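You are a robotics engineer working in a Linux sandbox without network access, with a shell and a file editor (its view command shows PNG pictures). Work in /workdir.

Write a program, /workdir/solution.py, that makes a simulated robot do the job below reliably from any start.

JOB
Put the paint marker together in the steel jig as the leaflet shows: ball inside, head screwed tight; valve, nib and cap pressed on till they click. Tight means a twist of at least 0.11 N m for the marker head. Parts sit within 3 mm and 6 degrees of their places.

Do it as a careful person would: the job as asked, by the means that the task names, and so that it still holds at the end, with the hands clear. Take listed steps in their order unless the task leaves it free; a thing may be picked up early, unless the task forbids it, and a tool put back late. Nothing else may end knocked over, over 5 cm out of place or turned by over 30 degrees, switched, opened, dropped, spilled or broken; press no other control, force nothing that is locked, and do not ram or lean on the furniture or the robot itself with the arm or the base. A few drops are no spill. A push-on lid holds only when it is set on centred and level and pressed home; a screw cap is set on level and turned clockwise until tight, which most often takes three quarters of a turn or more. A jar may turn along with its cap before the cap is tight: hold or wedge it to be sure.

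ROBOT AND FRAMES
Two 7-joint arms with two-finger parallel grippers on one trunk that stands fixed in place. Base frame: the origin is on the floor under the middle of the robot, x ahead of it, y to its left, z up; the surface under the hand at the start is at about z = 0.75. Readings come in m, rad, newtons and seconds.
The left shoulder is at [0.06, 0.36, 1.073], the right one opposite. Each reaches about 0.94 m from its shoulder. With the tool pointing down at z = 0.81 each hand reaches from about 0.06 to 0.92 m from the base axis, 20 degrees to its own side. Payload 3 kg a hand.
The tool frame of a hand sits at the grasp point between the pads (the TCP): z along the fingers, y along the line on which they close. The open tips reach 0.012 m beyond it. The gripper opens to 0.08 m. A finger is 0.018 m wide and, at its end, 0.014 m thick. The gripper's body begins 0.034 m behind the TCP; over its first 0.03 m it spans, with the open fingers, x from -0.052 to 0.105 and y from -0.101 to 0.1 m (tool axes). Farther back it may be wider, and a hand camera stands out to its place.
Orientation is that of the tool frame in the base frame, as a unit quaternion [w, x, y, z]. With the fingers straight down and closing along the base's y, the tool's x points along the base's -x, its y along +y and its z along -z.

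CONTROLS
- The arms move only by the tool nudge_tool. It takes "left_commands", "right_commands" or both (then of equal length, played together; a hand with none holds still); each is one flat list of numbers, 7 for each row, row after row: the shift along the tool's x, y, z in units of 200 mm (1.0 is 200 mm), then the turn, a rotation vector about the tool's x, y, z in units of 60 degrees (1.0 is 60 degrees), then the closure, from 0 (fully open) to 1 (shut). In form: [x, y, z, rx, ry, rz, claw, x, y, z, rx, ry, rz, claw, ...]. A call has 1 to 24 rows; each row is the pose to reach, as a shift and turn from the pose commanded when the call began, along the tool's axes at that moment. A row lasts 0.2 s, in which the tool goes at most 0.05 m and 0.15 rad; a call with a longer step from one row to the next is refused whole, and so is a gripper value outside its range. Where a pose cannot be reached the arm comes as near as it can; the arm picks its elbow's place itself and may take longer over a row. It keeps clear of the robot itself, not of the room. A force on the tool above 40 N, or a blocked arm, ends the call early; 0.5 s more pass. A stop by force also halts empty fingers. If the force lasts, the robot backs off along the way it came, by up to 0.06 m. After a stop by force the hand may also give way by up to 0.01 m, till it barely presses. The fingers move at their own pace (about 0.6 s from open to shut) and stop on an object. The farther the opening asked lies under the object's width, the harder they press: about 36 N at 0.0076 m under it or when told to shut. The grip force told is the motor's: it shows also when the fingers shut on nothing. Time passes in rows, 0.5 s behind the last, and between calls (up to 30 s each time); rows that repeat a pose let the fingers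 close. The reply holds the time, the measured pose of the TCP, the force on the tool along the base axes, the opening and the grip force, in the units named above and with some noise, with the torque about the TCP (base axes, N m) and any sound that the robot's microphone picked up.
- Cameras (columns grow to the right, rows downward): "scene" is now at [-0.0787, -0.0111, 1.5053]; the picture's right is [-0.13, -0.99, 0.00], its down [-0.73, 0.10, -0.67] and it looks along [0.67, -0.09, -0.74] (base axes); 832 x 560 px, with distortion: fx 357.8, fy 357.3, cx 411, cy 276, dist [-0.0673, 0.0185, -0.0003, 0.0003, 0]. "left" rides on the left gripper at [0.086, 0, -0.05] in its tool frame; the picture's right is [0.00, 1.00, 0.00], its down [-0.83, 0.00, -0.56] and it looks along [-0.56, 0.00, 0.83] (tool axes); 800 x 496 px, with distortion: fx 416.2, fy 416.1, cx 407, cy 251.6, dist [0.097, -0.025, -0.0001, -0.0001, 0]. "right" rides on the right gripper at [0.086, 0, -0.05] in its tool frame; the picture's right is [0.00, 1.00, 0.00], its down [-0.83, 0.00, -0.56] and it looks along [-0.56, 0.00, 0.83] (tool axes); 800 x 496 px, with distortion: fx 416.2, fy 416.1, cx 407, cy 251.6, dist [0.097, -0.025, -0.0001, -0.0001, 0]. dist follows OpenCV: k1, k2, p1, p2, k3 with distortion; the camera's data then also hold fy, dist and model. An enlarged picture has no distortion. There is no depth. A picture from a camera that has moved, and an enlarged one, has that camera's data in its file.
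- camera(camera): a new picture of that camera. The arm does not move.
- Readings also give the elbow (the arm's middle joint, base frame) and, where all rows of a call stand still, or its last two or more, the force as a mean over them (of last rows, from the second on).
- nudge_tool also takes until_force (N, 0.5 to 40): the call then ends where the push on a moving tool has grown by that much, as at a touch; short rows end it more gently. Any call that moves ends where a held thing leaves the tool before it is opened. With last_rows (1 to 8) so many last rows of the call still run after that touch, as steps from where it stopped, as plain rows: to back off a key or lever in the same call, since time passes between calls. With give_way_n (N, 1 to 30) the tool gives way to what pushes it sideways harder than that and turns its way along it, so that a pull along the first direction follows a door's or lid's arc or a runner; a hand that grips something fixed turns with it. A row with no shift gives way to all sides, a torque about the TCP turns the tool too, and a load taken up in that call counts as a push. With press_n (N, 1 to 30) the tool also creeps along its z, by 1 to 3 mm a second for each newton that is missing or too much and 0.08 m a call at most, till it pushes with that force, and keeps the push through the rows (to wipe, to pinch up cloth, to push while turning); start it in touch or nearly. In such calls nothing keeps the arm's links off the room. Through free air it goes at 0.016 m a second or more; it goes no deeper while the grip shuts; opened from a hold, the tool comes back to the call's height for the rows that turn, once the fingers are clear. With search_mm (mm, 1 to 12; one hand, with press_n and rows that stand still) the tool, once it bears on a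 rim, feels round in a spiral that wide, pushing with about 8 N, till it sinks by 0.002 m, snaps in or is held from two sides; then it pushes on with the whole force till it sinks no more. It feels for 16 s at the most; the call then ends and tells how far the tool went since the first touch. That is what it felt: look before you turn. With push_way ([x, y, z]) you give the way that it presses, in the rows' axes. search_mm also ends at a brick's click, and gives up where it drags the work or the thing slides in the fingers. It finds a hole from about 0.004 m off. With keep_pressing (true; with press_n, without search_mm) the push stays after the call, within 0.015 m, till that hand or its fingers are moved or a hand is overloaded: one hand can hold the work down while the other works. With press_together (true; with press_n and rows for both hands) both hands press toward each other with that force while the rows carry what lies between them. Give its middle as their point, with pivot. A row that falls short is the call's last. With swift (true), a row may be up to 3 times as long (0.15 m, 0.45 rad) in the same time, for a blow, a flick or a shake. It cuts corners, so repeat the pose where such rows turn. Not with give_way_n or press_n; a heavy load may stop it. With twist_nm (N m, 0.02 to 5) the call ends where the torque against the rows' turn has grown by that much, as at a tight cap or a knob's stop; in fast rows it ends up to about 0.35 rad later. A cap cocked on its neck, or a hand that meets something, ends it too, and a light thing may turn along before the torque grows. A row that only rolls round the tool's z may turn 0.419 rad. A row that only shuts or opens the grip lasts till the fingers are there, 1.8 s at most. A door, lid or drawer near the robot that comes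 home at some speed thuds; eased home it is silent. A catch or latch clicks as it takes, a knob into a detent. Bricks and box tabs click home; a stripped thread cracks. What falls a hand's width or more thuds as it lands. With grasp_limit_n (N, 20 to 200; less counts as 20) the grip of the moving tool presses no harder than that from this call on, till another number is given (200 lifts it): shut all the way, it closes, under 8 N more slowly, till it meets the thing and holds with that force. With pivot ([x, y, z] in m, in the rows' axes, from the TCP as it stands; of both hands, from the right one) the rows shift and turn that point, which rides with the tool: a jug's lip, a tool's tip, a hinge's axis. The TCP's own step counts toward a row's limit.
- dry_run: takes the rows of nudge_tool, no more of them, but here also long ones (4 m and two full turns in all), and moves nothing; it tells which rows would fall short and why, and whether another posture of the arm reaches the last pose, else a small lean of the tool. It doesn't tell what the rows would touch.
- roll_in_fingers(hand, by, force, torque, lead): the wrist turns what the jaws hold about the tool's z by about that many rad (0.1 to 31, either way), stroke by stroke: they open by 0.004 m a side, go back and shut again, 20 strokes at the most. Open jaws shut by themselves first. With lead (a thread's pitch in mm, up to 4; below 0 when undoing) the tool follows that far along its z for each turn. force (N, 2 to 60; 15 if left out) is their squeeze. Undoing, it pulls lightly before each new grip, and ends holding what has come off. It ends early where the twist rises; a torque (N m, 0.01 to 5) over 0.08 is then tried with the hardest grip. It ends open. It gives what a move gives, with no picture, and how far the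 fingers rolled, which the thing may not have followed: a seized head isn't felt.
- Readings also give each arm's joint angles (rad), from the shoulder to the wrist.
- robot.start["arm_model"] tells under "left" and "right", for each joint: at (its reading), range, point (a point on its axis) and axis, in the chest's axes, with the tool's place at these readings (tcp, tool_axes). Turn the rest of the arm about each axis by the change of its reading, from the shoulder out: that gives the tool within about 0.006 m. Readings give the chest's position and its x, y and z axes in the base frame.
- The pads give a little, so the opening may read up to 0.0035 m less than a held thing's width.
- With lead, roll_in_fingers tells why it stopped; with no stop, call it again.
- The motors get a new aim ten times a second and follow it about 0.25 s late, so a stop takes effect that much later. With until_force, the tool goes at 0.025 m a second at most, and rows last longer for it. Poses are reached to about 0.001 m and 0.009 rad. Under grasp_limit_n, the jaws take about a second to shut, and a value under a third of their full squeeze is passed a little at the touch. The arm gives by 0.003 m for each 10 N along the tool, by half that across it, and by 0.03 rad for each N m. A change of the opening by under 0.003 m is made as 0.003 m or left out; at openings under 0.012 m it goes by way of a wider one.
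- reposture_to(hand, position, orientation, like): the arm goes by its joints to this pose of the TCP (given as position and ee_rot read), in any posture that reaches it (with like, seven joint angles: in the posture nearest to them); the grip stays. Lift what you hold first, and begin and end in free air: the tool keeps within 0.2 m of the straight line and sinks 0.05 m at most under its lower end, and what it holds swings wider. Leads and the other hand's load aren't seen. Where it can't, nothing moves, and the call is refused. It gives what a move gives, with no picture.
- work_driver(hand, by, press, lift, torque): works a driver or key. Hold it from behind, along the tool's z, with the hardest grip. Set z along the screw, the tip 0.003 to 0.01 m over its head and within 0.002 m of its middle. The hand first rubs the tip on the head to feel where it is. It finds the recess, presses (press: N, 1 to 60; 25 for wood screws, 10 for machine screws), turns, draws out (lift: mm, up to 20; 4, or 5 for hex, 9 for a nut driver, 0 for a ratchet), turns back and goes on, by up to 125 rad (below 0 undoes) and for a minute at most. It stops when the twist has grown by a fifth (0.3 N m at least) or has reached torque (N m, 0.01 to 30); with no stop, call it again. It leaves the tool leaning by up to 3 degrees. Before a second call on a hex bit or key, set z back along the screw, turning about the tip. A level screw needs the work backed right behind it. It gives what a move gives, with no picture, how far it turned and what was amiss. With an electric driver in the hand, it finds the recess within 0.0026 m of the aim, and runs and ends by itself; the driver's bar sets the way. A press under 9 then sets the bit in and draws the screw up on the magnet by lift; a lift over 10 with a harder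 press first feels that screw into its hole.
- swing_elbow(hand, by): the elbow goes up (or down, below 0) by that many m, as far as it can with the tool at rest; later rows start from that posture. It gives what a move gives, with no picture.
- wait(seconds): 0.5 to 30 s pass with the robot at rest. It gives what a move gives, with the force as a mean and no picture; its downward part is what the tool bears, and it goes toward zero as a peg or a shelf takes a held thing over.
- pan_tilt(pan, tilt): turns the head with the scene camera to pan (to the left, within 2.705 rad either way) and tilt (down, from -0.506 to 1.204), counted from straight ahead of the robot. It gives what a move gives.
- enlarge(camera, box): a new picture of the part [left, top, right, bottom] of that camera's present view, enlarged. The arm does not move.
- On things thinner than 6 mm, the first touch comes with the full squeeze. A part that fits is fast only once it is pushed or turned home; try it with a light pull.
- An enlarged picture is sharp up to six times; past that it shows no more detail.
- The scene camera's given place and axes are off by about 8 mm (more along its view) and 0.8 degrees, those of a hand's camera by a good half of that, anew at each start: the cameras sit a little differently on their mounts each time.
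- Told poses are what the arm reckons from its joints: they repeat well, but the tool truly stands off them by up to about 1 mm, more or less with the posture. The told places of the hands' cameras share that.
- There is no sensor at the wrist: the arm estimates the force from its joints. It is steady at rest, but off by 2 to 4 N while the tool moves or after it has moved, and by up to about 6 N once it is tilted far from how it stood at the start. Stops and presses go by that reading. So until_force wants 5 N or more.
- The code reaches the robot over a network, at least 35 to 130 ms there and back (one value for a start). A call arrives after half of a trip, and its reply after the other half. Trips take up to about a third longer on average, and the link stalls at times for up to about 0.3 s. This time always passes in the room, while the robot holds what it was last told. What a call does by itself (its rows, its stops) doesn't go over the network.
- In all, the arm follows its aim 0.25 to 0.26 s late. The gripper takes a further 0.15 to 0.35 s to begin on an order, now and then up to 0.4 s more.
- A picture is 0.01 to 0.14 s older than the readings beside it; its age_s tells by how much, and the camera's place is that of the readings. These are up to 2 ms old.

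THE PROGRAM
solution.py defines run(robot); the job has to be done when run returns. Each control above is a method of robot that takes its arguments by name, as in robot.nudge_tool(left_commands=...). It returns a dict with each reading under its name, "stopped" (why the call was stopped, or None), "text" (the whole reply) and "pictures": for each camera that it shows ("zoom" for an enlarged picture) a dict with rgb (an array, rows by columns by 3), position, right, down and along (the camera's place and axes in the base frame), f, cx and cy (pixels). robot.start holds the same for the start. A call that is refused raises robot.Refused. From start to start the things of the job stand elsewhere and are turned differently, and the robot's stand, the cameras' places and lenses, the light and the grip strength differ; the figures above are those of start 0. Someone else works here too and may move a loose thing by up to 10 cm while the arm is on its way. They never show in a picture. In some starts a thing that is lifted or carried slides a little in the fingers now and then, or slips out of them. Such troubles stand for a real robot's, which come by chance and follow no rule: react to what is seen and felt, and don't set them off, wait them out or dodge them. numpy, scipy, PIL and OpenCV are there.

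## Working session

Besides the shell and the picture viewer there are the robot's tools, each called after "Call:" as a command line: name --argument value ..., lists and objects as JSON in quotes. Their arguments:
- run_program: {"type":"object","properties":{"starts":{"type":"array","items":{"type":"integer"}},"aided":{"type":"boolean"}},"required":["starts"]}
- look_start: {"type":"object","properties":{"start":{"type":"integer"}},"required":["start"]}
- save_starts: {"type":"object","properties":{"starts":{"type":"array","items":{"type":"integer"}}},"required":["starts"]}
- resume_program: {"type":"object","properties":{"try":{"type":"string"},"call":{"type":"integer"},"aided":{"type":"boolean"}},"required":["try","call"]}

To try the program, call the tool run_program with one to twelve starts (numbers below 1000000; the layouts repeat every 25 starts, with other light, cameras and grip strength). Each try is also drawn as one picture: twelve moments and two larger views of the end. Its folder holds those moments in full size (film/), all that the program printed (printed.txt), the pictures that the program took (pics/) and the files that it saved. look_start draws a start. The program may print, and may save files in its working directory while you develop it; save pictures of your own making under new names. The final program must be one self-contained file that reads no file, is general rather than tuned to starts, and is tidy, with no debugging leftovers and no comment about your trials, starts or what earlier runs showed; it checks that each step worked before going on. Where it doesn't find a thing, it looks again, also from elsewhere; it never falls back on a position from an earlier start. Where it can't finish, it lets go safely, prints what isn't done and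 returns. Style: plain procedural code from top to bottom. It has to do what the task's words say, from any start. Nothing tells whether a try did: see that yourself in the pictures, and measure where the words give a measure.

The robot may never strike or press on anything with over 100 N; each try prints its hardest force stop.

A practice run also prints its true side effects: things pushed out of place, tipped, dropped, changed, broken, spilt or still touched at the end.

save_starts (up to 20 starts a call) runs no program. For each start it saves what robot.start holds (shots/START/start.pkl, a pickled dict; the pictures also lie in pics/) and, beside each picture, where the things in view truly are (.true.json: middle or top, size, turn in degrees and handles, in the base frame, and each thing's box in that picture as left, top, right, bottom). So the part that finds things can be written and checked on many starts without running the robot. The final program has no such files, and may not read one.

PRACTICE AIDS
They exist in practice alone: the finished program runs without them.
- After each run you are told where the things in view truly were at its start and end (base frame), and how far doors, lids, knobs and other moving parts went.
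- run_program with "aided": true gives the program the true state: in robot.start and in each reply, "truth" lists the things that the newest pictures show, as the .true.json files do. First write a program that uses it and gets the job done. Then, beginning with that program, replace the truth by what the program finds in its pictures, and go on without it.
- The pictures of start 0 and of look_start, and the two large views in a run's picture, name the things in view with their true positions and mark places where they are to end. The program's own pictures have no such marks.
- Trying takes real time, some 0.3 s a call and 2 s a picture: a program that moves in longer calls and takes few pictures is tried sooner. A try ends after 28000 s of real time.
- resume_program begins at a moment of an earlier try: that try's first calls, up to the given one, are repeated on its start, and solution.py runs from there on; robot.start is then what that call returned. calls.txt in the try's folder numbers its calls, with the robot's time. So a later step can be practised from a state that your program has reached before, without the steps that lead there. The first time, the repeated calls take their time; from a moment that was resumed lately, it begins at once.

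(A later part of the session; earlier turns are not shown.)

View /workdir/tmp/m.png

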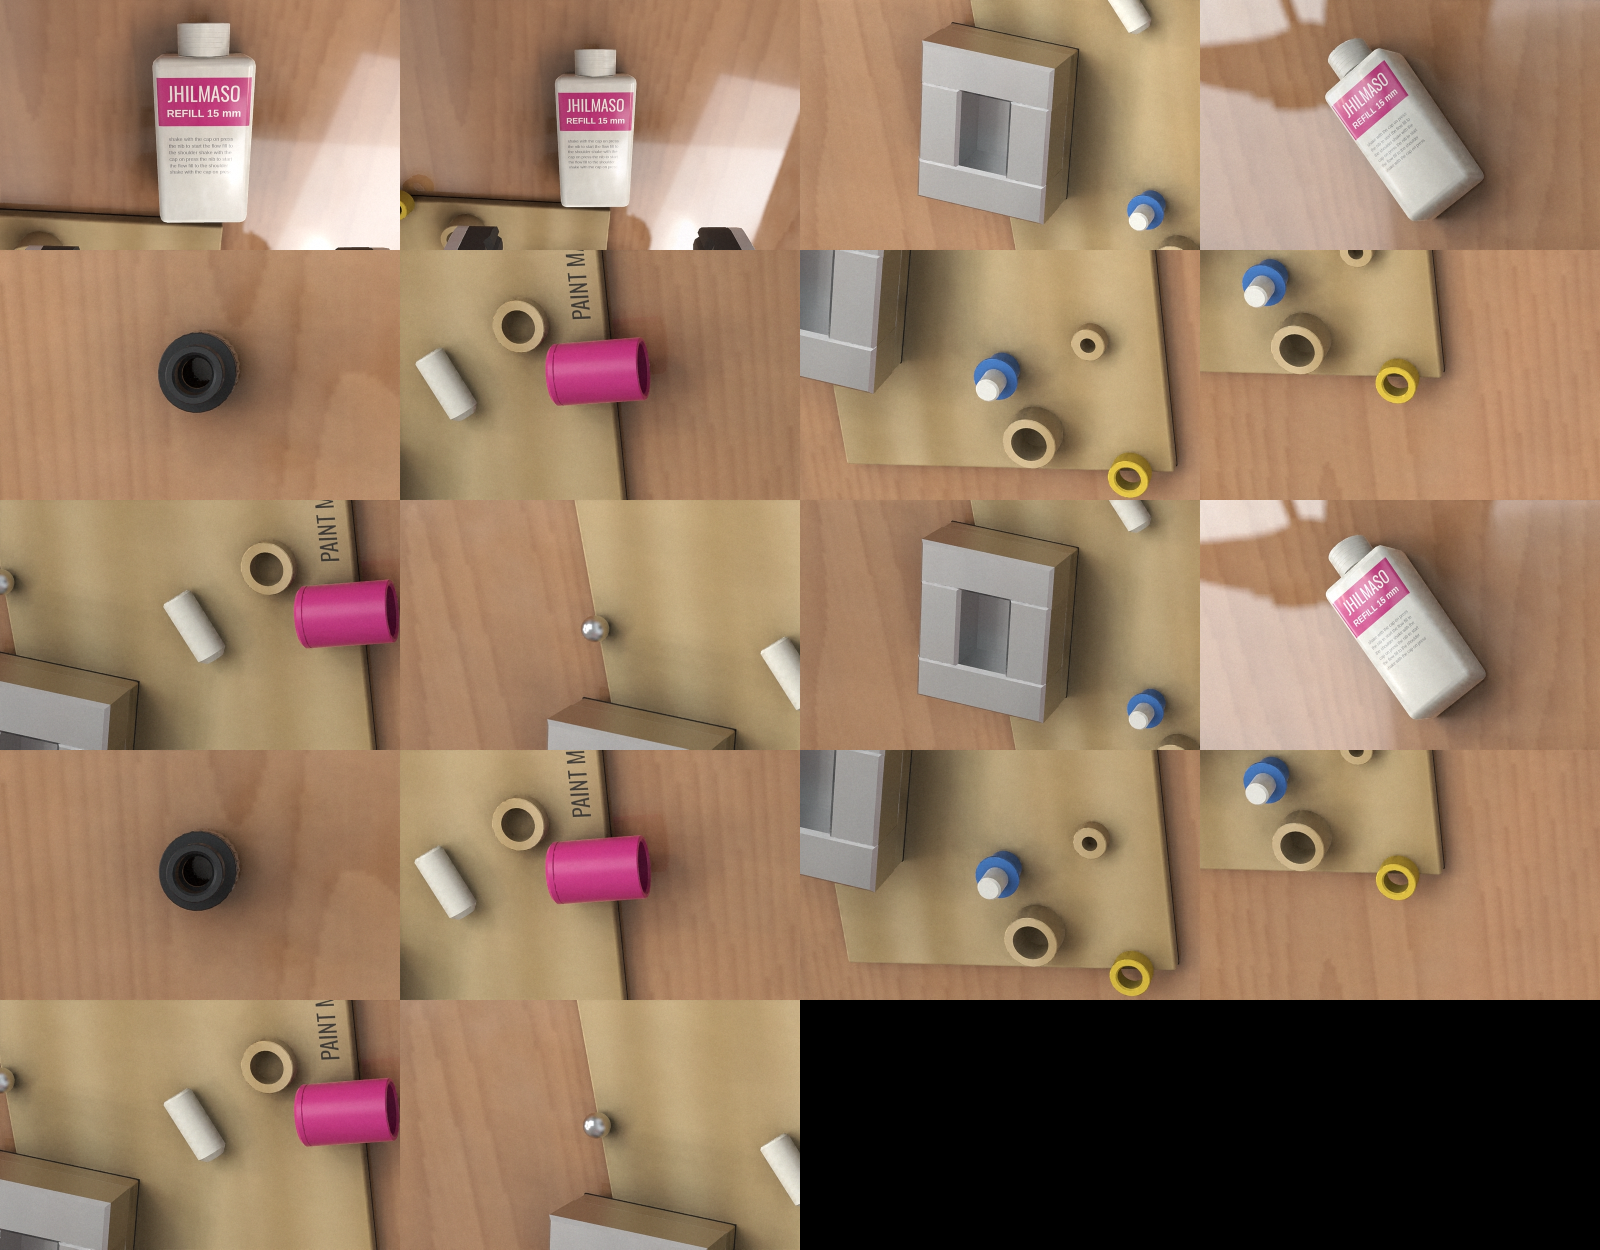

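```bash
cd /workdir && cat p3_robot.py
```

```text
# ------------------------------------------------------------ robot orders

def order(name, **arguments):
    try:
        reply = getattr(state["robot"], name)(**arguments)
    except state["robot"].Refused as refusal:
        return {"stopped": "refused", "text": str(refusal)}
    if "left_position" in reply:
        state["reply"] = reply
    state["clicks"] += any("snap" in line or "click" in line for line in reply["text"].split("\n") if "heard" in line)
    return reply


def other(hand):
    return HANDS[1 - HANDS.index(hand)]


def tool(hand):
    w, x, y, z = state["reply"][hand + "_ee_rot"]
    return pose(Rotation.from_quat([x, y, z, w]).as_matrix(), state["reply"][hand + "_position"])


def joints(hand):
    return np.array(state["reply"][hand + "_joint angles"])


def width(hand):
    return state["reply"][hand + "_grip_width"]


def force(hand):
    return np.array(state["reply"][hand + "_contact_force"])


def between(a, b, step):
    """Poses on the straight way from a to b, b included, no more than step (m) and a row's turn apart."""
    way, swivel = b[:3, 3] - a[:3, 3], turn_vector(b[:3, :3] @ a[:3, :3].T)
    n = int(max(np.linalg.norm(way) / step, np.linalg.norm(swivel) / 0.13)) + 1
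    share = np.arange(1, n + 1)[:, None] / n
    return pose(turn(share * swivel) @ a[:3, :3], a[:3, 3] + share * way)


def nudge(hand, poses, **options):
    steps = inverse(tool(hand)) @ np.array(poses)
    rows = np.c_[steps[:, :3, 3] / 0.2, turn_vector(steps[:, :3, :3]) / np.radians(60),
                 np.full(len(steps), state["closure"][hand])]
    return order("nudge_tool", **{hand + "_commands": rows.ravel().tolist()}, **options)


def follow(hand, path, step=0.04, **options):
    """Takes the tool through the poses of a path, gently if it holds a part; True unless something stopped it."""
    path, step = list(path), min(step, 0.02) if hand in state["held"] else step
    while path:
        rows, last = [], tool(hand)
        while path and len(rows) < 20:
            rows.append(between(last, path[0], step)[0])
            last = rows[-1]
            if np.allclose(last, path[0], atol=1e-6):
                path.pop(0)
        if nudge(hand, rows + rows[-1:], **options)["stopped"]:
            return False
        if np.linalg.norm(tool(hand)[:3, 3] - last[:3, 3]) > 0.01 or gap_angle(tool(hand), last) > 4:
            return False
    return True


def gap_angle(a, b):
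    return np.degrees(np.linalg.norm(turn_vector(a[:3, :3] @ b[:3, :3].T)))


def move_exactly(hand, goal, step=0.04, **options):
    arrived = follow(hand, [goal], step, **options)
    for _ in range(2):
        if arrived and np.linalg.norm(tool(hand)[:3, 3] - goal[:3, 3]) > 0.45 * MM:
            arrived = follow(hand, [goal])
    return arrived


def creep(hand, goal, touch=7):
    """Goes slowly to a pose, or till it touches something with that force; returns how far it is from the pose."""
    if not move_exactly(hand, goal, 2 * MM, until_force=touch):
        nudge(hand, [shift(-1.0 * MM * unit(goal[:3, 3] - tool(hand)[:3, 3])) @ tool(hand)] * 2)
    return np.linalg.norm(tool(hand)[:3, 3] - goal[:3, 3])


def set_fingers(hand, opening):
    state["closure"][hand] = float(np.clip(1 - opening / 0.08, 0, 1))
    for _ in range(3):
        before = width(hand)
        nudge(hand, [tool(hand)])
        if abs(width(hand) - opening) < 1.5 * MM or abs(width(hand) - before) < 0.5 * MM:
            return


# ----------------------------------------------------------------- cameras

# Corners of a finger (mm; y from the face of its pad), and the stretches of edge between them.
FINGER = {"T": (6.35, 4.2, 12.25), "A": (8.1, 14.43, 11.43), "B": (8.3, 9.47, 10.82), "C": (8.45, 9.4, -4.72),
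          "D": (8.3, 14.4, -4.67), "E": (8.67, 8.03, -4.9), "F": (-3.65, 8.0, -4.94), "G": (8.48, 15.6, -4.83),
          "H": (9.15, 19.56, -11.76)}
FINGER_EDGES = [("TB", 0, 0.9), ("BC", 0.12, 0.95), ("AD", 0.15, 0.95), ("EF", 0.1, 0.95), ("GH", 0.1, 0.95),
                ("CE", 0.25, 0.8), ("DG", 0.25, 0.8)]
FINGER_BLOCKS = [[(x, y, z) for x in (-9, 9) for y in (-0.5, 15) for z in (-5, 12.5)],
                 [(x, y, z) for x in (-10.5, 10.5) for y, z in ((7, -5), (16, -5), (5, -34), (28, -34), (22, -14))]]
FRAME = np.array([800, 496])


def on_finger(points, side, opening):
    return (np.array(points, float) * MM + [0, opening / 2, 0]) * [1, side, 1]


def on_edge(pair, share):
    return (1 - share) * np.array(FINGER[pair[0]]) + share * np.array(FINGER[pair[1]])


def told_eye(picture):
    axes = np.array([picture["right"], picture["down"], picture["along"]]).T
    return pose(turn(turn_vector(axes)), picture["position"])


def eye_of(hand):
    return tool(hand) @ state["camera"][hand]["mount"]


def enlarge(hand, box):
    """A view of a box of a hand camera's picture, with the fingers masked."""
    camera = state["camera"][hand]
    picture = order("enlarge", camera=hand, box=[int(round(edge)) for edge in box])["pictures"]["zoom"]
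    lens = {"eye": camera["mount"], "f": picture["f"], "centre": np.array([picture["cx"], picture["cy"]])}
    free = np.ones(picture["rgb"].shape[:2], np.float32)
    for side in (-1, 1):
        for block in FINGER_BLOCKS:
            corners = project(lens, on_finger(block, side, width(hand)))
            cv2.fillConvexPoly(free, cv2.convexHull(np.round(corners).astype(np.int32)), 0)
    return make_view(picture["rgb"] * camera["gain"], eye_of(hand), lens["f"], lens["centre"], free)


def look_at(hand, points, border=8 * MM):
    """The closest view of these points from where the hand is; None if their middle is out of sight."""
    camera = state["camera"][hand]
    seen = apply(inverse(eye_of(hand)), points)
    xy = seen[:, :2] / np.maximum(seen[:, 2:], 0.02)
    pixels = camera["centre"] + camera["f"] * xy * (1 + camera["bend"] * np.minimum((xy ** 2).sum(1, keepdims=True), 1))
    centre = (pixels.min(0) + pixels.max(0)) / 2
    if np.any(centre < 0) or np.any(centre > FRAME):
        return None
    size = np.ptp(pixels, axis=0) + 2 * border * camera["f"] / seen[:, 2].mean()
    size = FRAME * np.clip((size / FRAME).max(), 1 / 6, 1)
    corner = np.clip(centre - size / 2, 0, FRAME - size)
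    return enlarge(hand, np.r_[corner, corner + size])


def finger_edges(T, view, reach):
    return segments([on_finger([on_edge(pair, a), on_edge(pair, b)], side, view["opening"])
                     for side in (-1, 1) for pair, a, b in FINGER_EDGES], 0.5 * MM)


def calibrate(hand, picture, start_tool):
    """Finds how the camera truly sits on the hand, and its colour cast, from the fingers in its picture."""
    told = inverse(start_tool) @ told_eye(picture)
    camera = {"mount": told, "gain": np.float32(1 / 255), "f": picture["f"],
              "centre": np.array([picture["cx"], picture["cy"]]), "bend": picture.get("dist", [0])[0]}
    state["camera"][hand] = camera
    views = []
    for opening, sides in ((0.08, [-1]), (0.08, [1]), (0.012, [-1, 1])):
        set_fingers(hand, opening)
        corners = np.vstack([on_finger(list(FINGER.values()), side, width(hand)) for side in sides])
        view = look_at(hand, apply(tool(hand), corners), 9 * MM)
        views.append(dict(view, eye=told, opening=width(hand), free=np.ones_like(view["free"]), sides=sides))
    set_fingers(hand, 0.08)
    borders = [(on_edge("BC", share), (0, 0.9, 0)) for share in np.linspace(0.06, 0.94, 5)]
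    borders += [(on_edge("EF", share), (0, 0.7, 0)) for share in (0.12, 0.3)] + [((8.3, 6.5, 10.9), (0, 0, 1.1))]
    places, lighter = np.array(borders).transpose(1, 0, 2)
    shifts = np.stack(np.meshgrid(*[np.arange(-14, 14.1, 0.7) * MM] * 3), -1).reshape(-1, 1, 3)
    score = -20 * (shifts ** 2).sum((1, 2))
    for view in views:
        grey = cv2.GaussianBlur(view["rgb"].mean(2), (0, 0), view["f"] / 260)
        for side, sign in [(side, sign) for side in view["sides"] for sign in (-1, 1)]:
            pixels = project(view, shifts + on_finger(places + sign * lighter, side, view["opening"]))
            score += sign * np.concatenate([sample(grey, some).mean(1) for some in np.array_split(pixels, 4)])
    T, support = fit_edges(finger_edges, shift(shifts[score.argmax(), 0]), views,
                           np.array([1.0, 0.8, 0.5, 0.4, 0.3, 0.3]) * MM, (0.003,) * 3 + (0.006,) * 3)
    camera["mount"] = inverse(T) @ told
    flank = np.linspace(on_edge("BC", 0.2), on_edge("BC", 0.8), 20) + [0, 2.5, 0]
    white = np.mean([np.median(sample(view["rgb"], project(view, apply(T, on_finger(flank, side, view["opening"])))), 0)
                     for view in views for side in view["sides"]], 0)
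    camera["gain"] = (white.mean() / white / 255).astype(np.float32)
    return support
```

```bash
cd /workdir && cat p4_plan.py
```

```text
# --------------------------------------------------------------- clearance

def post(radius, height, half=(0, 0)):
    return [solid([(0, 0), (radius, 0), (radius, height), (0, height)], "board", half)]


# What stands on and round the board, from the middle of its underside, with how much it may be grazed (m).
ON_BOARD = [
    (shift([0, 0, -0.001]), post(0.01, 8, (155, 90)), 1.0 * MM),
    (shift([-0.06, 0.05, 0]), post(12.5, 16), 1.5 * MM),
    (shift([0.08, 0.055, 0]), post(8.5, 16), 1.5 * MM),
    (shift([0.132, 0.02, 0]), post(14, 22), 1.5 * MM),
]
LEAFLET = (pose(about("x", 27.0), [0.02, -0.35, -0.03]), post(10, 320, (210, 55)), -0.01)
WORKPLACE = ON_BOARD + [
    LEAFLET,
    (shift([-0.162, -0.261, 0]), post(37, 46), -0.004),
    (shift([0.378, -0.101, 0]), post(45, 90), -0.008),
    (shift([0.365, -0.315, 0]), post(120, 130), -0.008),
    (shift([0.73, 0, 0]), post(10, 150, (300, 600)), -0.008),
]
LEAST_GAP = 2.6 * MM


def grid(xs, ys, zs, radius):
    points = np.stack(np.meshgrid(xs, ys, zs), -1).reshape(-1, 3)
    return np.c_[points, np.full(len(points), radius)] * MM


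def gripper(opening):
    """The hand as balls (x, y, z, radius) in the tool's frame."""
    finger = np.vstack([grid(np.linspace(-9, 9, 5), [0, 7, 14.5], [12.5, 8, 3.5, -1, -5], 0),
                        grid([-8, 0, 8], [11, 16], [-12], 3), grid([-8, 0, 8], [10, 21], [-20, -28], 4)])
    fingers = [(finger + [0, opening / 2, 0, 0]) * [1, side, 1, 1] for side in (-1, 1)]
    across = np.linspace(-93, 93, 12)
    body = [grid([-16, 0, 16], across, [-42], 10), grid([-43, 43], across, [-53], 11),
            grid([-30, 30], [-90, 90], [-75, -100], 22), grid([-36], [-45, 0, 45], [-85], 20),
            grid([62], np.linspace(-45, 45, 5), [-55], 13), grid([79], np.linspace(-45, 45, 5), [-61], 13),
            grid([96], np.linspace(-45, 45, 5), [-69], 13), grid([85], [-30, 30], [-95], 30),
            grid([0], [0], [-110, -160, -210], 65)]
    return np.vstack(fingers + body)


def arm_balls(hand, q):
    """The forearm and wrist as balls, for rows of joint angles."""
    _, points, axes = forward(hand, q)
    share, aside, radius = np.array([(0, 0, 0.1), (0.25, 0, 0.09), (0.5, 0, 0.08), (0.75, 0, 0.07), (1, 0, 0.07)] + [
        (share, aside, 0.06) for share in (0.7, 1) for aside in (-0.07, 0.07)]).T[..., None]
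    centres = points[:, None, 3] * (1 - share) + points[:, None, 4] * share + axes[:, None, 5] * aside
    return np.concatenate([centres, np.broadcast_to(radius, centres.shape[:2] + (1,))], 2)


def carried(poses, balls):
    centres = np.einsum("nij,kj->nki", poses[:, :3, :3], balls[:, :3]) + poses[:, None, :3, 3]
    return np.concatenate([centres, np.broadcast_to(balls[:, 3:], centres.shape[:2] + (1,))], 2)


def obstacles(wanted=None):
    things = [(state["board"] @ T, shape, graze) for T, shape, graze in WORKPLACE] if state["board"] is not None else []
    return things + [(T, SHAPES[name], 2.2 * MM * (name == wanted)) for name, T in state["at"].items()]


def clearance(balls, things):
    """For each row of balls, the least gap to the table and the things; up to 5 cm."""
    gaps = np.minimum(balls[..., 2] - balls[..., 3] - TABLE_Z + 2 * MM, 0.05)
    for T, shape, graze in things:
        local = apply(inverse(T), balls[..., :3])
        extent = np.abs(surface(shape)).max(0)
        near = np.all(np.abs(local) < extent + 0.05 + balls[..., 3:], -1)
        gaps[near] = np.minimum(gaps[near], distance(shape, local[near]) - balls[near][:, 3] + graze)
    return gaps.min(1)


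def arm_clearance(hand, q, beside=None):
    """Gaps of the forearm to the things, and of the whole arm to the other arm (as it stands, or in posture beside)."""
    coarse = grid([0, 50], [-45, 45], [-70], 70)
    own, others = (np.concatenate([arm_balls(h, angles), carried(forward(h, angles)[0], coarse)], 1)
                   for h, angles in ((hand, q), (other(hand), joints(other(hand))[None] if beside is None else beside)))
    apart = np.linalg.norm(own[:, :, None, :3] - others[0, :, :3], axis=3) - own[:, :, None, 3] - others[0, :, 3]
    return np.minimum(clearance(own[:, :-len(coarse)], obstacles()), apart.min((1, 2)))


# ------------------------------------------------------------------ travel

def hull(hand):
    """The hand as balls, with what it holds, both as it is and as far down as it may slide."""
    balls = gripper(width(hand))
    if state["held"].get(hand):
        name, in_hand = state["held"][hand]
        points = apply(in_hand, surface(SHAPES[name])[::7])
        points = np.vstack([points, points - HEIGHT[name] / 3 * tool(hand)[2, :3]])
        balls = np.vstack([balls, np.c_[points, np.zeros(len(points))]])
    return balls


def glide(hand, q, goal):
    """Goes by the joints to a posture and its pose, in legs short enough to keep to the planned way.

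    A part is carried along that way in rows, which are slower, and only the elbow is then set by the joints.
    """
    first = joints(hand)
    legs = int(np.max(np.abs(q - first) * [1.3, 2, 1.3, 2, 1.3, 1.3, 0.3])) + 1
    for leg in range(1, legs + 1):
        like = first + (q - first) * leg / legs
        T = goal if leg == legs else forward(hand, like[None])[0][0]
        way = [*forward(hand, np.linspace(joints(hand), like, 9))[0][1:-1], T]
        if hand in state["held"] and not follow(hand, way) and state["reply"]["stopped"]:
            return False
        print('      carried', np.round(joints(hand) - like, 2), '%.1f' % (1000 * np.linalg.norm(tool(hand)[:3, 3] - T[:3, 3]))) if hand in state["held"] else 0  #DEV
        x, y, z, w = Rotation.from_matrix(T[:3, :3]).as_quat()
        stopped = order("reposture_to", hand=hand, position=T[:3, 3].tolist(), orientation=[w, x, y, z],
                        like=like.tolist())["stopped"]
        if stopped == "refused":
            stopped = not follow(hand, way[-1:] if hand in state["held"] else way)
        if stopped:
            return False
    return True


def travel(hand, goal, q=None):
    """Goes to a pose through free air: up as far as needed, across by the joints, and down."""
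    if q is None:
        q = solve(hand, goal[None])[0][0]
    balls, things, best = hull(hand), obstacles(), None
    for height in (0,) + (0.84, 0.87, 0.9) * (hand in state["held"]) + (0.93, 0.98, 1.03, 1.08, 1.14, 1.2, 1.28):
        ends = np.array([tool(hand), goal])
        raised = ends[:, 2, 3] < height
        ends[raised, 2, 3] = height
        high = np.array([joints(hand), q])
        if raised.any():
            high[raised] = solve(hand, ends[raised], high[raised], 15)[0]
            ends[raised] = forward(hand, high[raised])[0]
        way = np.linspace(*high, int(np.abs(high[1] - high[0]).max() / 0.05) + 3)
        gap = min(clearance(carried(forward(hand, way)[0], balls), things).min(), arm_clearance(hand, way).min())
        if best is None or gap > best[0] + 2 * MM:
            best = (gap, ends, high, raised)
        if gap > 0.03:
            break
    gap, ends, high, raised = best
    if gap < 5 * MM or (raised[0] and not follow(hand, [ends[0]])):
        return False
    if np.abs(high[1] - joints(hand)).max() < 0.15:
        return follow(hand, [ends[1], goal])
    return glide(hand, high[1], ends[1]) and (not raised[1] or follow(hand, [goal]))


def park(hand):
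    goal = pose(DOWN, [0.26, 0.5 * SIDE[hand], 1.15])
    return np.linalg.norm(tool(hand)[:3, 3] - goal[:3, 3]) < 0.02 or travel(hand, goal)


# ------------------------------------------------------- choosing the grasp

# Heights on each part for the pads' lowest corner, the best first (mm).
HOLD = {"barrel": (58, 66, 48), "ball": (1, 2.5), "valve": (14.8, 17), "ring": (1, 3, -2), "head": (7, 13, 1),
        "nib": (17.5, 20), "cap": (16, 21, 26, 9, 3)}
# Height of each part's underside over the barrel's: where it first meets the marker, and where it is home (mm).
MOUTH = {"barrel": 24, "ball": 101, "valve": 99, "ring": 113, "head": 110, "nib": 132, "cap": 152.5}
HOME = {"barrel": 0, "ball": 101, "valve": 87, "ring": 101, "head": 86.7, "nib": 117.5, "cap": 117.3}
THREAD_LENGTH = 6
POCKET_FLOOR = 12 * MM
PAD_MIDDLE = 3.75 * MM
STAND_OFF = 0.08
PUSH_LENGTH = 0.045
LEANS = (-75, -60, -50, -40, -30, -15, 0, 15, 30, 45, 60)
ASIDES = (-7.5, -5, -2.5, 0, 2.5, 5, 7.5)


def settled(name, T):
    """The same pose with the freedom that the part's symmetry leaves taken out."""
    if name == "ball":
        return shift(middle(name, T) - HEIGHT[name] / 2 * UP)
    if name == "ring" and T[2, 2] < 0:
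        T = flipped(name, T)
    if name != "ring" and angle(T[:3, 2], UP) < 2.5:
        R = swing(T[:3, 2], UP) @ T[:3, :3]
        T = pose(R, apply(T, HEIGHT[name] * UP) - HEIGHT[name] * UP)
    if name in ("jig", "barrel"):
        return T
    y = unit(np.cross(T[:3, 2], UP if abs(T[2, 2]) < 0.98 else [1.0, 0, 0]))
    return pose(np.array([np.cross(y, T[:3, 2]), y, T[:3, 2]]).T, T[:3, 3])


def span(name, low, high, spin):
    """The part's greatest width between two heights (mm), along its y when turned by spin."""
    heights = np.linspace(low, high, 40) * MM
    return 2 * max(np.interp(heights, body["profile"][:, 1], body["profile"][:, 0], 0, 0).max()
                   + body["half"][int(spin % 180 == 0)] for body in SHAPES[name])


def grasps(name, lows, leans, play, skew=0.0):
    """Ways to hold a part across its axis, each with the tool's pose in the part's frame.

    With skew (degrees) the fingers come down askew, and the part turns to suit them as they shut.
    """
    ways = []
    spins = {spin: pose(about("z", spin), [0, 0, 0]) for spin in range(0, 360, 90 if name == "barrel" else 15)}
    for low, lean, aside in itertools.product(lows, leans, ASIDES):
        R = about("y", float(lean)) @ DOWN
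        across, half = np.abs(R[::2, ::2]) @ [9, 8.75]
        if abs(aside) > across - 3.7:
            continue
        grasp = pose(R, np.array([aside, 0, low + half]) * MM - PAD_MIDDLE * R[:, 2])
        cost = 1.5 * (aside / across) ** 2 + 0.3 * (low != lows[0])
        cost += abs(lean) / 90 + 0.4 * (lean > 0) + 0.5 * (not -65 < lean < 35)
        widths = {spin: span(name, low, low + 2 * half, spin) for spin in (0, 90)}
        askew = turned_about((low + half) * MM * UP, about("x", skew)) @ grasp
        for spin, spun in spins.items():
            side = spin % 180 * (name == "barrel")
            ways.append({"grasp": spun @ grasp, "approach": spun @ askew, "kind": (low, lean, aside, side),
                         "span": widths[side], "opening": widths[side] + 2 * play, "cost": cost})
    return ways


def loose_grasps(name, skew):
    """Ways to hold a part only to move it aside: anywhere across it, or by its two ends."""
    lows = [share * HEIGHT[name] / MM - 10 for share in (0.5, 0.35, 0.65, 0.2, 0.8)]
    lows = {"ball": HOLD["ball"], "ring": (lows[0], lows[2], lows[4], 1, 3)}.get(name, lows)
    ways = grasps(name, lows, range(-165, 181, 15), (3 + abs(skew) / 6) * MM, skew)
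    ways = [dict(way, cost=0.5 * (way["kind"][2] / 5) ** 2 + 0.3 * (way["kind"][0] != lows[0])) for way in ways]
    backs = {"valve": (3, 5), "ring": (3, 5), "nib": (3, 5), "head": (7,), "cap": (7,)}.get(name, ()) * (skew == 0)
    for spin, aside, back in itertools.product(range(0, 360, 15), ASIDES if name == "nib" else ASIDES[1:-1], backs):
        for R in about("z", float(spin)) @ about("x", [90.0, -90.0]):
            grasp = pose(R, HEIGHT[name] / 2 * UP + R @ [aside * MM, 0, -PAD_MIDDLE - back * MM])
            ways.append({"grasp": grasp, "approach": grasp, "kind": (aside, "ends", back), "span": HEIGHT[name],
                         "opening": HEIGHT[name] + 6 * MM, "cost": 0.6 + 0.5 * (aside / 5) ** 2 + back / 15})
    return ways


def penalty(gap):
    return np.where(gap < LEAST_GAP, np.inf, 0.8 * np.maximum(0, 1 - gap / (8 * MM)) ** 2 + 0.2 * (1 - gap / 0.05))


def hand_cost(poses, opening, things):
    """How near the hand comes to things at these poses and on the way to them along its fingers."""
    gaps = np.full(len(poses), 0.05)
    for back in (0, 0.008, 0.02, 0.04, 0.06, STAND_OFF):
        free = gaps >= LEAST_GAP
        if free.any():
            balls = carried(poses[free] @ shift(-back * UP), gripper(0.08 if back == STAND_OFF else opening))
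            gaps[free] = np.minimum(gaps[free], clearance(balls, things))
    return penalty(gaps)


def arm_cost(hand, poses, before):
    """Cost of the arm's postures at these poses and at those before them, with the latter postures."""
    q, strain = solve(hand, poses)
    q_before, strain_before = solve(hand, before, q, 12)
    return strain + 0.5 * strain_before + penalty(clearance(arm_balls(hand, q), obstacles()) / 2), q_before


def seat(name, height):
    """Where a part is when its underside is that high (mm) on the marker's axis."""
    base = state["at"]["jig"] @ shift(POCKET_FLOOR * UP) if name == "barrel" else state["at"]["marker"]
    return base @ shift(height * MM * UP)


def landing(name):
    """How high (mm) a part's underside is when it has only been set on."""
    return HOME[name] + THREAD_LENGTH * (name == "head")


def fittings(name, way, hands):
    """For each hand, the best way to fit the part that it holds like this: cost, pose over the marker, posture."""
    turns = pose(about("z", np.arange(0, 360, 180.0 if name == "barrel" else 15.0)), [0, 0, 0]) @ way["grasp"]
    home = seat(name, landing(name) + 4 * (name == "ring")) @ turns
    above = seat(name, MOUTH[name] + (45 if name == "barrel" else 25)) @ turns
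    cost = hand_cost(home, way["opening"], [thing for thing in obstacles("marker") if thing[1] is not SHAPES[name]])
    free = np.flatnonzero(np.isfinite(cost))
    best = {hand: (np.inf, None, None) for hand in hands}
    for hand in hands if len(free) else ():
        more, q = arm_cost(hand, home[free], above[free])
        more += 2 * np.maximum(0, SIDE[hand] * home[free, 1, 2])
        k = np.argmin(cost[free] + more)
        best[hand] = (cost[free][k] + more[k], above[free][k], q[k])
    return best


def reachable(name, ways, poses, cost, things):
    """The ways whose tool poses by a part a hand can get to, with hand, pose and posture, the cheapest first."""
    openings = np.array([way["opening"] for way in ways])
    for opening in set(openings):
        same = (openings == opening) & np.isfinite(cost)
        cost[same] += hand_cost(poses[same], opening, things)
    for failed in state["failed"]:
        alike = np.einsum("nij,ij->n", poses[:, :3, :3], failed[:3, :3]) > 1 + 2 * np.cos(np.radians(25))
        cost += 0.7 * (alike & (np.linalg.norm(poses[:, :3, 3] - failed[:3, 3], axis=1) < 0.02))
    free = np.flatnonzero(np.isfinite(cost))
    found = []
    for hand in HANDS if len(free) else ():
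        more, q = arm_cost(hand, poses[free], poses[free] @ shift(-STAND_OFF * UP))
        away = np.linalg.norm(tool(hand)[:3, 3] - state["at"][name][:3, 3]) > 0.2
        found += [dict(ways[k], hand=hand, pose=poses[k], q=angles,
                       cost=cost[k] + extra + 0.8 * (away or gap_angle(tool(hand), poses[k]) > 8))
                  for k, extra, angles in zip(free, more, q) if np.isfinite(extra)]
    return sorted(found, key=lambda way: way["cost"])


def pickings(name, ways):
    """Those of the ways by which a hand can pick the part where it lies, the cheapest first."""
    poses = state["at"][name] @ np.array([way["approach"] for way in ways])
    cost = np.array([way["cost"] for way in ways]) + 2 * poses[:, 2, 1] ** 2
    cost[(poses[:, 2, 2] > -0.55) | (np.abs(poses[:, 2, 1]) > 0.55)] = np.inf
    return reachable(name, ways, poses, cost, obstacles(name))


def choose(name):
    """The best way to pick a part from which the same hand can fit it; None if there is none."""
    best, least, known = None, np.inf, {}
    for lows, play, extra in ((HOLD[name][:1], 4.5 * MM, 0.0), (HOLD[name], 2.8 * MM, 0.6)):
        for way in pickings(name, grasps(name, lows, LEANS, play)) if least > 3 else ():
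            if way["cost"] + extra > least:
                break
            if way["kind"] not in known:
                known[way["kind"]] = fittings(name, way, HANDS)
            total = way["cost"] + extra + known[way["kind"]][way["hand"]][0]
            if total < least:
                best, least = dict(way, total=total), total
    return best


def free_places(hand):
    """A few places on the table or the board with the most room round them, for that hand."""
    cells = apply(state["board"], grid(range(-240, 101, 20), range(-160, 201, 20), [12], 0)[:, :3])
    edge = off_axis(ON_BOARD[0][1][0], apply(inverse(state["board"]), cells))
    gaps = [distance(shape, apply(inverse(T), cells)) for T, shape, _ in obstacles()[1:]]
    room = np.min([np.abs(edge) + 0.012] + gaps, 0)
    worth = np.minimum(room, 0.09) - 0.1 * np.linalg.norm(cells[:, :2] - [0.55, 0.15 * SIDE[hand]], axis=1)
    cells[:, 2] = np.where(edge < 0, BOARD_Z, TABLE_Z)
    places = []
    for k in np.argsort(-worth):
        if len(places) < 3 and all(np.linalg.norm(cells[k] - place) > 0.07 for place in places):
            places.append(cells[k])
    return places


def placings(name, way):
    """Ways to set a held part down in a free place (standing, lying, or as it lay), the cheapest first."""
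    spins = range(0, 360, 90 if name == "barrel" else 10)
    rests = [np.eye(3)] + [about("y", 90.0) @ about("z", float(spin)) for spin in spins if name not in ("ball", "ring")]
    held = [R @ way["grasp"][:3, :3] for R in rests]
    rests = [R for R, H in zip(rests, held) if H[2, 2] < 0.1 and abs(H[2, 1]) < (0.1 if R[2, 2] < 0.5 else 1.1)]
    rests = [(R, (R[2, 2] < 0.5) * (2.0 if name == "barrel" else 0.5)) for R in rests]
    rests.append((way["pose"][:3, :3] @ way["grasp"][:3, :3].T, 2.5))
    parts, cost = [], []
    for (R, dislike), place, yaw in itertools.product(rests, free_places(way["hand"]), range(0, 360, 30)):
        R = about("z", float(yaw)) @ R
        sunk = (surface(SHAPES[name]) @ R[2]).min()
        parts.append(pose(R, place - R @ (HEIGHT[name] / 2 * UP) * [1, 1, 0] - sunk * UP))
        cost.append(dislike)
    poses = shift(2 * MM * UP) @ np.array(parts) @ way["grasp"]
    cost = cost + hand_cost(poses, way["opening"], obstacles())
    more, q = arm_cost(way["hand"], poses, shift(0.05 * UP) @ poses)
    return [{"part": parts[k], "q": q[k], "cost": cost[k] + more[k]}
            for k in np.argsort(cost + more) if np.isfinite(cost[k] + more[k])]


def choose_loose(name):
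    """The best way to pick a part in order to set it down elsewhere; None if there is none."""
    best, least, tried = None, np.inf, set()
    ways = pickings(name, loose_grasps(name, 0))
    if not ways or ways[0]["cost"] > 4:
        ways = pickings(name, [way for skew in (0, -18, 18) for way in loose_grasps(name, skew)])
    for way in ways:
        kind = (way["hand"], way["kind"][1], way["kind"][-1])
        if way["cost"] > least or len(tried) > 11:
            break
        if kind not in tried:
            tried.add(kind)
            total = way["cost"] + min([placing["cost"] for placing in placings(name, way)] + [np.inf])
            if total < least:
                best, least = dict(way, total=total), total
    return best


def pushes(name, yaw):
    """Ways to push a part toward that heading (degrees) with a fingertip, the cheapest first."""
    heading, sweep = about("z", yaw), PUSH_LENGTH * about("z", yaw)[:, 0]
    points = apply(state["at"][name], surface(SHAPES[name]))
    others = [thing for thing in obstacles() if thing[1] is not SHAPES[name]]
    track = np.pad(points[::3] + np.linspace(0, 1, 6)[:, None, None] * sweep, ((0, 0), (0, 0), (0, 1)))
    gaps = clearance(track, [(T, shape, 0.0) for T, shape, _ in others])
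    if gaps.min() < min(gaps[0], 0) - 1.5 * MM:
        return []
    rear, aside = (points @ heading[:, 0]).min(), middle(name, state["at"][name]) @ heading[:, 1]
    levels = [z for z in np.array([TABLE_Z, BOARD_Z, BOARD_Z + 0.008]) + 3 * MM if z < points[:, 2].max() - 3 * MM]
    leans = [(0.0, 0.0)] + list(itertools.product((20.0, 40.0), np.arange(0.0, 360, 45)))
    ways = []
    for (lean, toward), spin, opening, side in itertools.product(leans, (0.0, 90.0, 180.0, 270.0), (0, 0.08), (-1, 1)):
        R = about("z", toward) @ about("y", lean) @ about("z", spin - toward) @ DOWN
        tip = on_finger(FINGER_BLOCKS[0], side, opening) @ R.T
        lowest = tip[tip[:, 2].argsort()[:4]]
        for level, gap in itertools.product(levels, (3.5 * MM, 9 * MM)):
            place = [rear - gap - tip[:, 0].max(), aside - lowest[:, 1].mean(), level - lowest[0, 2]]
            ways.append({"pose": pose(heading @ R, heading @ place), "opening": opening, "sweep": sweep,
                         "cost": lean / 40 + 50 * gap + 80 * max(0, level - points[:, 2].mean())})
    if not ways:
        return []
    poses, cost = np.array([way["pose"] for way in ways]), np.array([way["cost"] for way in ways])
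    for share, opening in itertools.product((0.33, 0.67, 1), (0, 0.08)):
        same = np.array([way["opening"] == opening for way in ways]) & np.isfinite(cost)
        cost[same] += hand_cost(shift(share * sweep) @ poses[same], opening, others) / 3
    return reachable(name, ways, poses, cost, obstacles())


def choose_push(name):
    """The best way to push a part to where it can be picked up; None if there is none."""
    T, best, least = state["at"][name], None, np.inf
    rolls = name != "ball" and abs(T[2, 2]) < 0.7
    for yaw in np.degrees(np.arctan2(T[1, 2], T[0, 2])) * rolls + np.arange(0, 360, 90 if rolls else 45):
        for way in pushes(name, yaw)[:1]:
            state["at"][name] = shift(way["sweep"]) @ T
            total = way["cost"] + min([picking["cost"] for picking in pickings(name, loose_grasps(name, 0))] + [12])
            state["at"][name] = T
            if total < least:
                best, least = dict(way, total=total), total
    return best
```

```bash
cd /workdir && cat dev_common.py dev_run.py mk.sh mkfinal.sh; cat p1_core.py | sed -n 1,133p
```

```text
import pickle, json, time
np.set_printoptions(precision=2, suppress=True, linewidth=200)
FULL={'jig':'steel jig','barrel':'marker barrel','ball':'mixing ball','valve':'marker valve','ring':'yellow flow ring','head':'marker head','nib':'marker nib','cap':'marker cap','board':'paint marker board'}
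def dshow(v,items,tag):
    im=np.clip(v['rgb'][...,::-1]*255,0,255).astype(np.uint8).copy()
    im[v['free']<0.5]//=2
    for T,ed in items:
        e=ed(T,v,0.0005)
        for u,t in zip(project(v,apply(T,e[0])),e[3]):
            if abs(u).max()<5000: cv2.circle(im,tuple(int(x) for x in np.round(u*8)),8,(0,255,0) if t else (0,0,255),-1,cv2.LINE_AA,3)
    state['nshow']=state.get('nshow',0)+1
    pickle.dump(dict(rgb=cv2.imencode('.png',np.clip(v['rgb']*170,0,255).astype(np.uint8))[1],free=cv2.imencode('.png',v['free'].astype(np.uint8))[1],eye=v['eye'],f=v['f'],centre=v['centre'],poses=[T for T,e in items],tools={h:tool(h) for h in HANDS},widths={h:width(h) for h in HANDS},at=state['at'],held=state['held'],board=state.get('board'),truth=state.get('truth'),call=state.get('calls')),open('v%03d_%s.pkl'%(state['nshow'],tag),'wb'))
    cv2.putText(im,'%d %s'%(state['nshow'],tag),(5,20),0,0.7,(255,255,0),2)
    cv2.imwrite('d%03d_%s.jpg'%(state['nshow'],tag),im)
def dtext(r): return [l for l in r['text'].split('\n') if l and not l.startswith(('left_','right_','time','chest','head pan','left joints','right joints','stops so'))] or ''
def dsay(tag,h):
    r=state['reply']; print('  ',tag,h[0],np.array(r[h+'_position'])*1000,'F',np.array(r[h+'_contact_force']),'w %.1f'%(1000*width(h)))
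_order=order
def order(name,**a):
    r=_order(name,**a); state['calls']=state.get('calls',0)+1
    for t in r.get('truth') or []: state.setdefault('truth',{})[t['name']]=dict(t,call=state['calls'])
    if name!='enlarge' and dtext(r): print('      #%d'%state['calls'],name,dtext(r))
    return r
def save(tag): pickle.dump({k:v for k,v in state.items() if k not in('robot','reply')},open(tag+'.pkl','wb')); print('SAVED',tag,state['calls'])
def restore(robot,tag):
    import glob
    best=None
    for f in sorted(glob.glob('/workdir/runs/*/%s.pkl'%tag)):
        s=pickle.load(open(f,'rb'))
        if 'sig' in s and np.abs(s['sig']-np.r_[robot.start['left_position'],robot.start['right_position']]).max()<0.002: best=s
    state.update(best); state.update(robot=robot,reply=robot.start)
    model_marker(state['done'])
def save(tag):
    state['HOME']={n:HOME[n] for n in state['done']}
    state['sig']=np.r_[state['reply']['left_position'],state['reply']['right_position']]
    pickle.dump({k:v for k,v in state.items() if k not in('robot','reply')},open(tag+'.pkl','wb')); print('SAVED',tag,state['calls'])
def guarded(f,robot):
    import traceback
    try: f(robot)
    except Exception: print(traceback.format_exc())
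    print('\n'*2500)
def derr(name,T):
    t=state.get('truth',{}).get(FULL[name])
    s='%s ax %s'%(middle(name,T)*1000,T[:3,2])
    return s+(' err %s tilt %d/%d'%((middle(name,T)-t['centre'])*1000,angle(T[:3,2],UP),t['tilt']) if t else '')
def drel(name,T):
    tr=state.get('truth',{}); tg='jig' if name=='barrel' else 'barrel'; a,b=tr.get(FULL[name]),tr.get(FULL[tg])
    if not(a and b): return ''
    base=state['at']['jig' if name=='barrel' else 'marker']
    return 'relerr %s'%((middle(name,T)-middle(tg,base)-np.array(a['centre'])+b['centre'])*1000)
def restore_v(robot,f,done):
    import os
    state.update(pickle.load(open(os.path.dirname(f)+'/s0.pkl','rb'))); p=pickle.load(open(f,'rb'))
    state.update(robot=robot,reply=robot.start,at=p['at'],held=p['held'],board=p['board'],done=list(HOLD)[:done],nshow=500)
    state['closure']={h:1.0*(h in p['held']) for h in HANDS}
    model_marker(state['done'])
_run=run
def run(robot): guarded(_run,robot)
#!/bin/bash
cd /workdir
cat p1_core.py p2a_shapes.py p2b_models.py p2c_tones.py p2_edges.py p2d_find.py p3_robot.py p4_plan.py p5_search.py p5_fit.py p6_job.py "$@" > solution.py
python3 -m py_compile solution.py
#!/bin/bash
cd /workdir
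cat p1_core.py p2a_shapes.py p2b_models.py p2c_tones.py p2_edges.py p2d_find.py p3_robot.py p4_plan.py p5_search.py p5_fit.py p6_job.py | grep -v '#DEV$' > solution.py
python3 -m py_compile solution.py && python3 lint.py
"""Puts the paint marker together in the steel jig: barrel, ball, valve, ring, head, nib and cap.

The hand cameras find each part by its colour and measure it by fitting its edges. A hand picks the part
in a way that lets it be fitted upright, both cameras line it up over the marker, and it is lowered by
feel. Each step is checked by sight, by its click or by the twist before the next one begins.
"""
import itertools

import cv2
import numpy as np
from scipy.spatial.transform import Rotation

MM = 0.001
UP = np.array([0.0, 0.0, 1.0])
DOWN = np.diag([-1.0, 1.0, -1.0])
HANDS = ("left", "right")
SIDE = {"left": 1.0, "right": -1.0}

state = {}


# ---------------------------------------------------------------- geometry

def unit(v):
    v = np.asarray(v, float)
    return v / np.maximum(np.linalg.norm(v, axis=-1, keepdims=True), 1e-12)


def turn(vector):
    return Rotation.from_rotvec(vector).as_matrix()


def about(axis, degrees):
    return turn(np.multiply.outer(np.radians(degrees), np.eye(3)["xyz".index(axis)]))


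def turn_vector(R):
    return Rotation.from_matrix(R).as_rotvec()


def pose(R, p):
    R, p = np.asarray(R, float), np.asarray(p, float)
    T = np.zeros(np.broadcast_shapes(R.shape[:-2], p.shape[:-1]) + (4, 4))
    T[..., :3, :3], T[..., :3, 3], T[..., 3, 3] = R, p, 1.0
    return T


def shift(v):
    return pose(np.eye(3), v)


def turned_about(point, R):
    return pose(R, point - R @ point)


def inverse(T):
    return np.linalg.inv(T)


def apply(T, points):
    return np.asarray(points, float) @ T[:3, :3].T + T[:3, 3]


def swing(a, b):
    """The shortest turn that takes direction a to direction b."""
    axis = np.cross(a, b)
    if np.linalg.norm(axis) < 1e-9:
        axis = np.cross(a, [0.6, 0.8, 0.1])
    return turn(unit(axis) * np.arccos(np.clip(unit(a) @ unit(b), -1, 1)))


def angle(a, b):
    return np.degrees(np.arccos(np.clip(np.sum(unit(a) * unit(b), axis=-1), -1, 1)))


# -------------------------------------------------------------- kinematics

def load_arms(start):
    chest = pose(np.array(start["chest axes"]).T, start["chest position"])
    state["arm"] = {}
    for hand in HANDS:
        m = start["arm_model"][hand]
        state["arm"][hand] = {
            "at": np.array(m["at"]), "range": np.array(m["range"]),
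            "point": apply(chest, m["point"]), "axis": unit(np.array(m["axis"]) @ chest[:3, :3].T),
            "tool": chest @ pose(turn(turn_vector(np.array(m["tool_axes"]).T)), m["tcp"])}


def forward(hand, q):
    """Tool poses, joint points and joint axes for rows of joint angles."""
    arm = state["arm"][hand]
    R, t = np.tile(np.eye(3), (len(q), 1, 1)), np.zeros((len(q), 3))
    points, axes = np.zeros((2, len(q), 7, 3))
    for j in range(7):
        points[:, j], axes[:, j] = R @ arm["point"][j] + t, R @ arm["axis"][j]
        R = R @ turn(np.outer(q[:, j] - arm["at"][j], arm["axis"][j]))
        t = points[:, j] - R @ arm["point"][j]
    return pose(R, t) @ arm["tool"], points, axes


def solve(hand, goals, seed=None, steps=40):
    """Joint angles for tool poses, elbow up; with the strain of each posture (inf: out of reach)."""
    arm = state["arm"][hand]
    low, high = arm["range"][:, 0] + 0.12, arm["range"][:, 1] - 0.12
    low[3] = 0.58
    if seed is None:
        out = goals[:, :3, 3] - 0.15 * goals[:, :3, 2] - arm["point"][0]
        q = np.tile([0.0, 0.3, 0.0, 1.9, 0.0, 0.9, 0.0], (len(goals), 1))
        q[:, 0] = np.arctan2(out[:, 1], out[:, 0]) * np.sign(arm["axis"][0, 2])
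        T, _, axes = forward(hand, q)
        x = np.array([swing(g[:3, 2], t[:3, 2]) @ g[:3, 0] for g, t in zip(goals, T)])
        roll = np.arctan2(np.sum(np.cross(T[:, :3, 0], x) * axes[:, 6], 1), np.sum(T[:, :3, 0] * x, 1))
        centre = arm["range"][6].mean()
        q[:, 6] = (roll - centre + np.pi) % (2 * np.pi) - np.pi + centre
    else:
        q = np.array(np.broadcast_to(seed, (len(goals), 7)))
    for step in range(steps + 1):
        T, points, axes = forward(hand, q)
        miss = np.hstack([goals[:, :3, 3] - T[:, :3, 3],
                          0.3 * turn_vector(goals[:, :3, :3] @ T[:, :3, :3].transpose(0, 2, 1))])
        J = np.concatenate([np.cross(axes, T[:, None, :3, 3] - points), 0.3 * axes], 2).transpose(0, 2, 1)
        JJ = J @ J.transpose(0, 2, 1)
        if step == steps:
            break
        rest = -0.15 * q * [0, 0, 1, 0, 0.3, 0, 0] * (seed is None and step < steps - 10)
        push = np.linalg.solve(JJ + 3e-4 * np.eye(6), miss[..., None] - J @ rest[..., None])
        dq = (J.transpose(0, 2, 1) @ push)[..., 0] + rest
        q = np.clip(q + dq / np.maximum(1, np.abs(dq).max(1, keepdims=True) / 0.4), low, high)
    room = np.minimum(q - low, high - q)
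    agility = np.sqrt(np.maximum(np.linalg.eigvalsh(JJ)[:, 0], 0))
    strain = (np.maximum(0, 1 - room / 0.45) ** 2).sum(1) + 2 * np.maximum(0, 1 - agility / 0.08) ** 2
    strain += 0.15 * (q[:, 2] ** 2 + q[:, 4] ** 2)
    return q, np.where(np.linalg.norm(miss, axis=1) < 1.0 * MM, strain, np.inf)
```

```bash
cd /workdir && grep -h -i "refused" runs/0[23]*_start*/printed.txt | cut -c1-260 | sed 's/[0-9.]\+/N/g' | sort | uniq -c | sort -rn | head -20
```

```text
(no output)
```

```bash
cd /workdir && ./mk.sh dev_common.py dev_run.py && echo built; grep -h "reposture_to \[" runs/0[23]*_start*/printed.txt | cut -c1-260 | sed 's/[0-9][0-9.]*/N/g' | sort | uniq -c | sort -rn | head -20
```

```text
built
     19       #N reposture_to ['it found no way there; nothing moved']
      4       #N reposture_to ['heard: thud', 'stopped (left hand): the held thing left the tool; the commanded pose is now the measured one']
      1       #N reposture_to ['stopped (right hand): the held thing left the tool; the commanded pose is now the measured one']
      1       #N reposture_to ['heard: thud, thud']
      1       #N reposture_to ['heard: thud']
```

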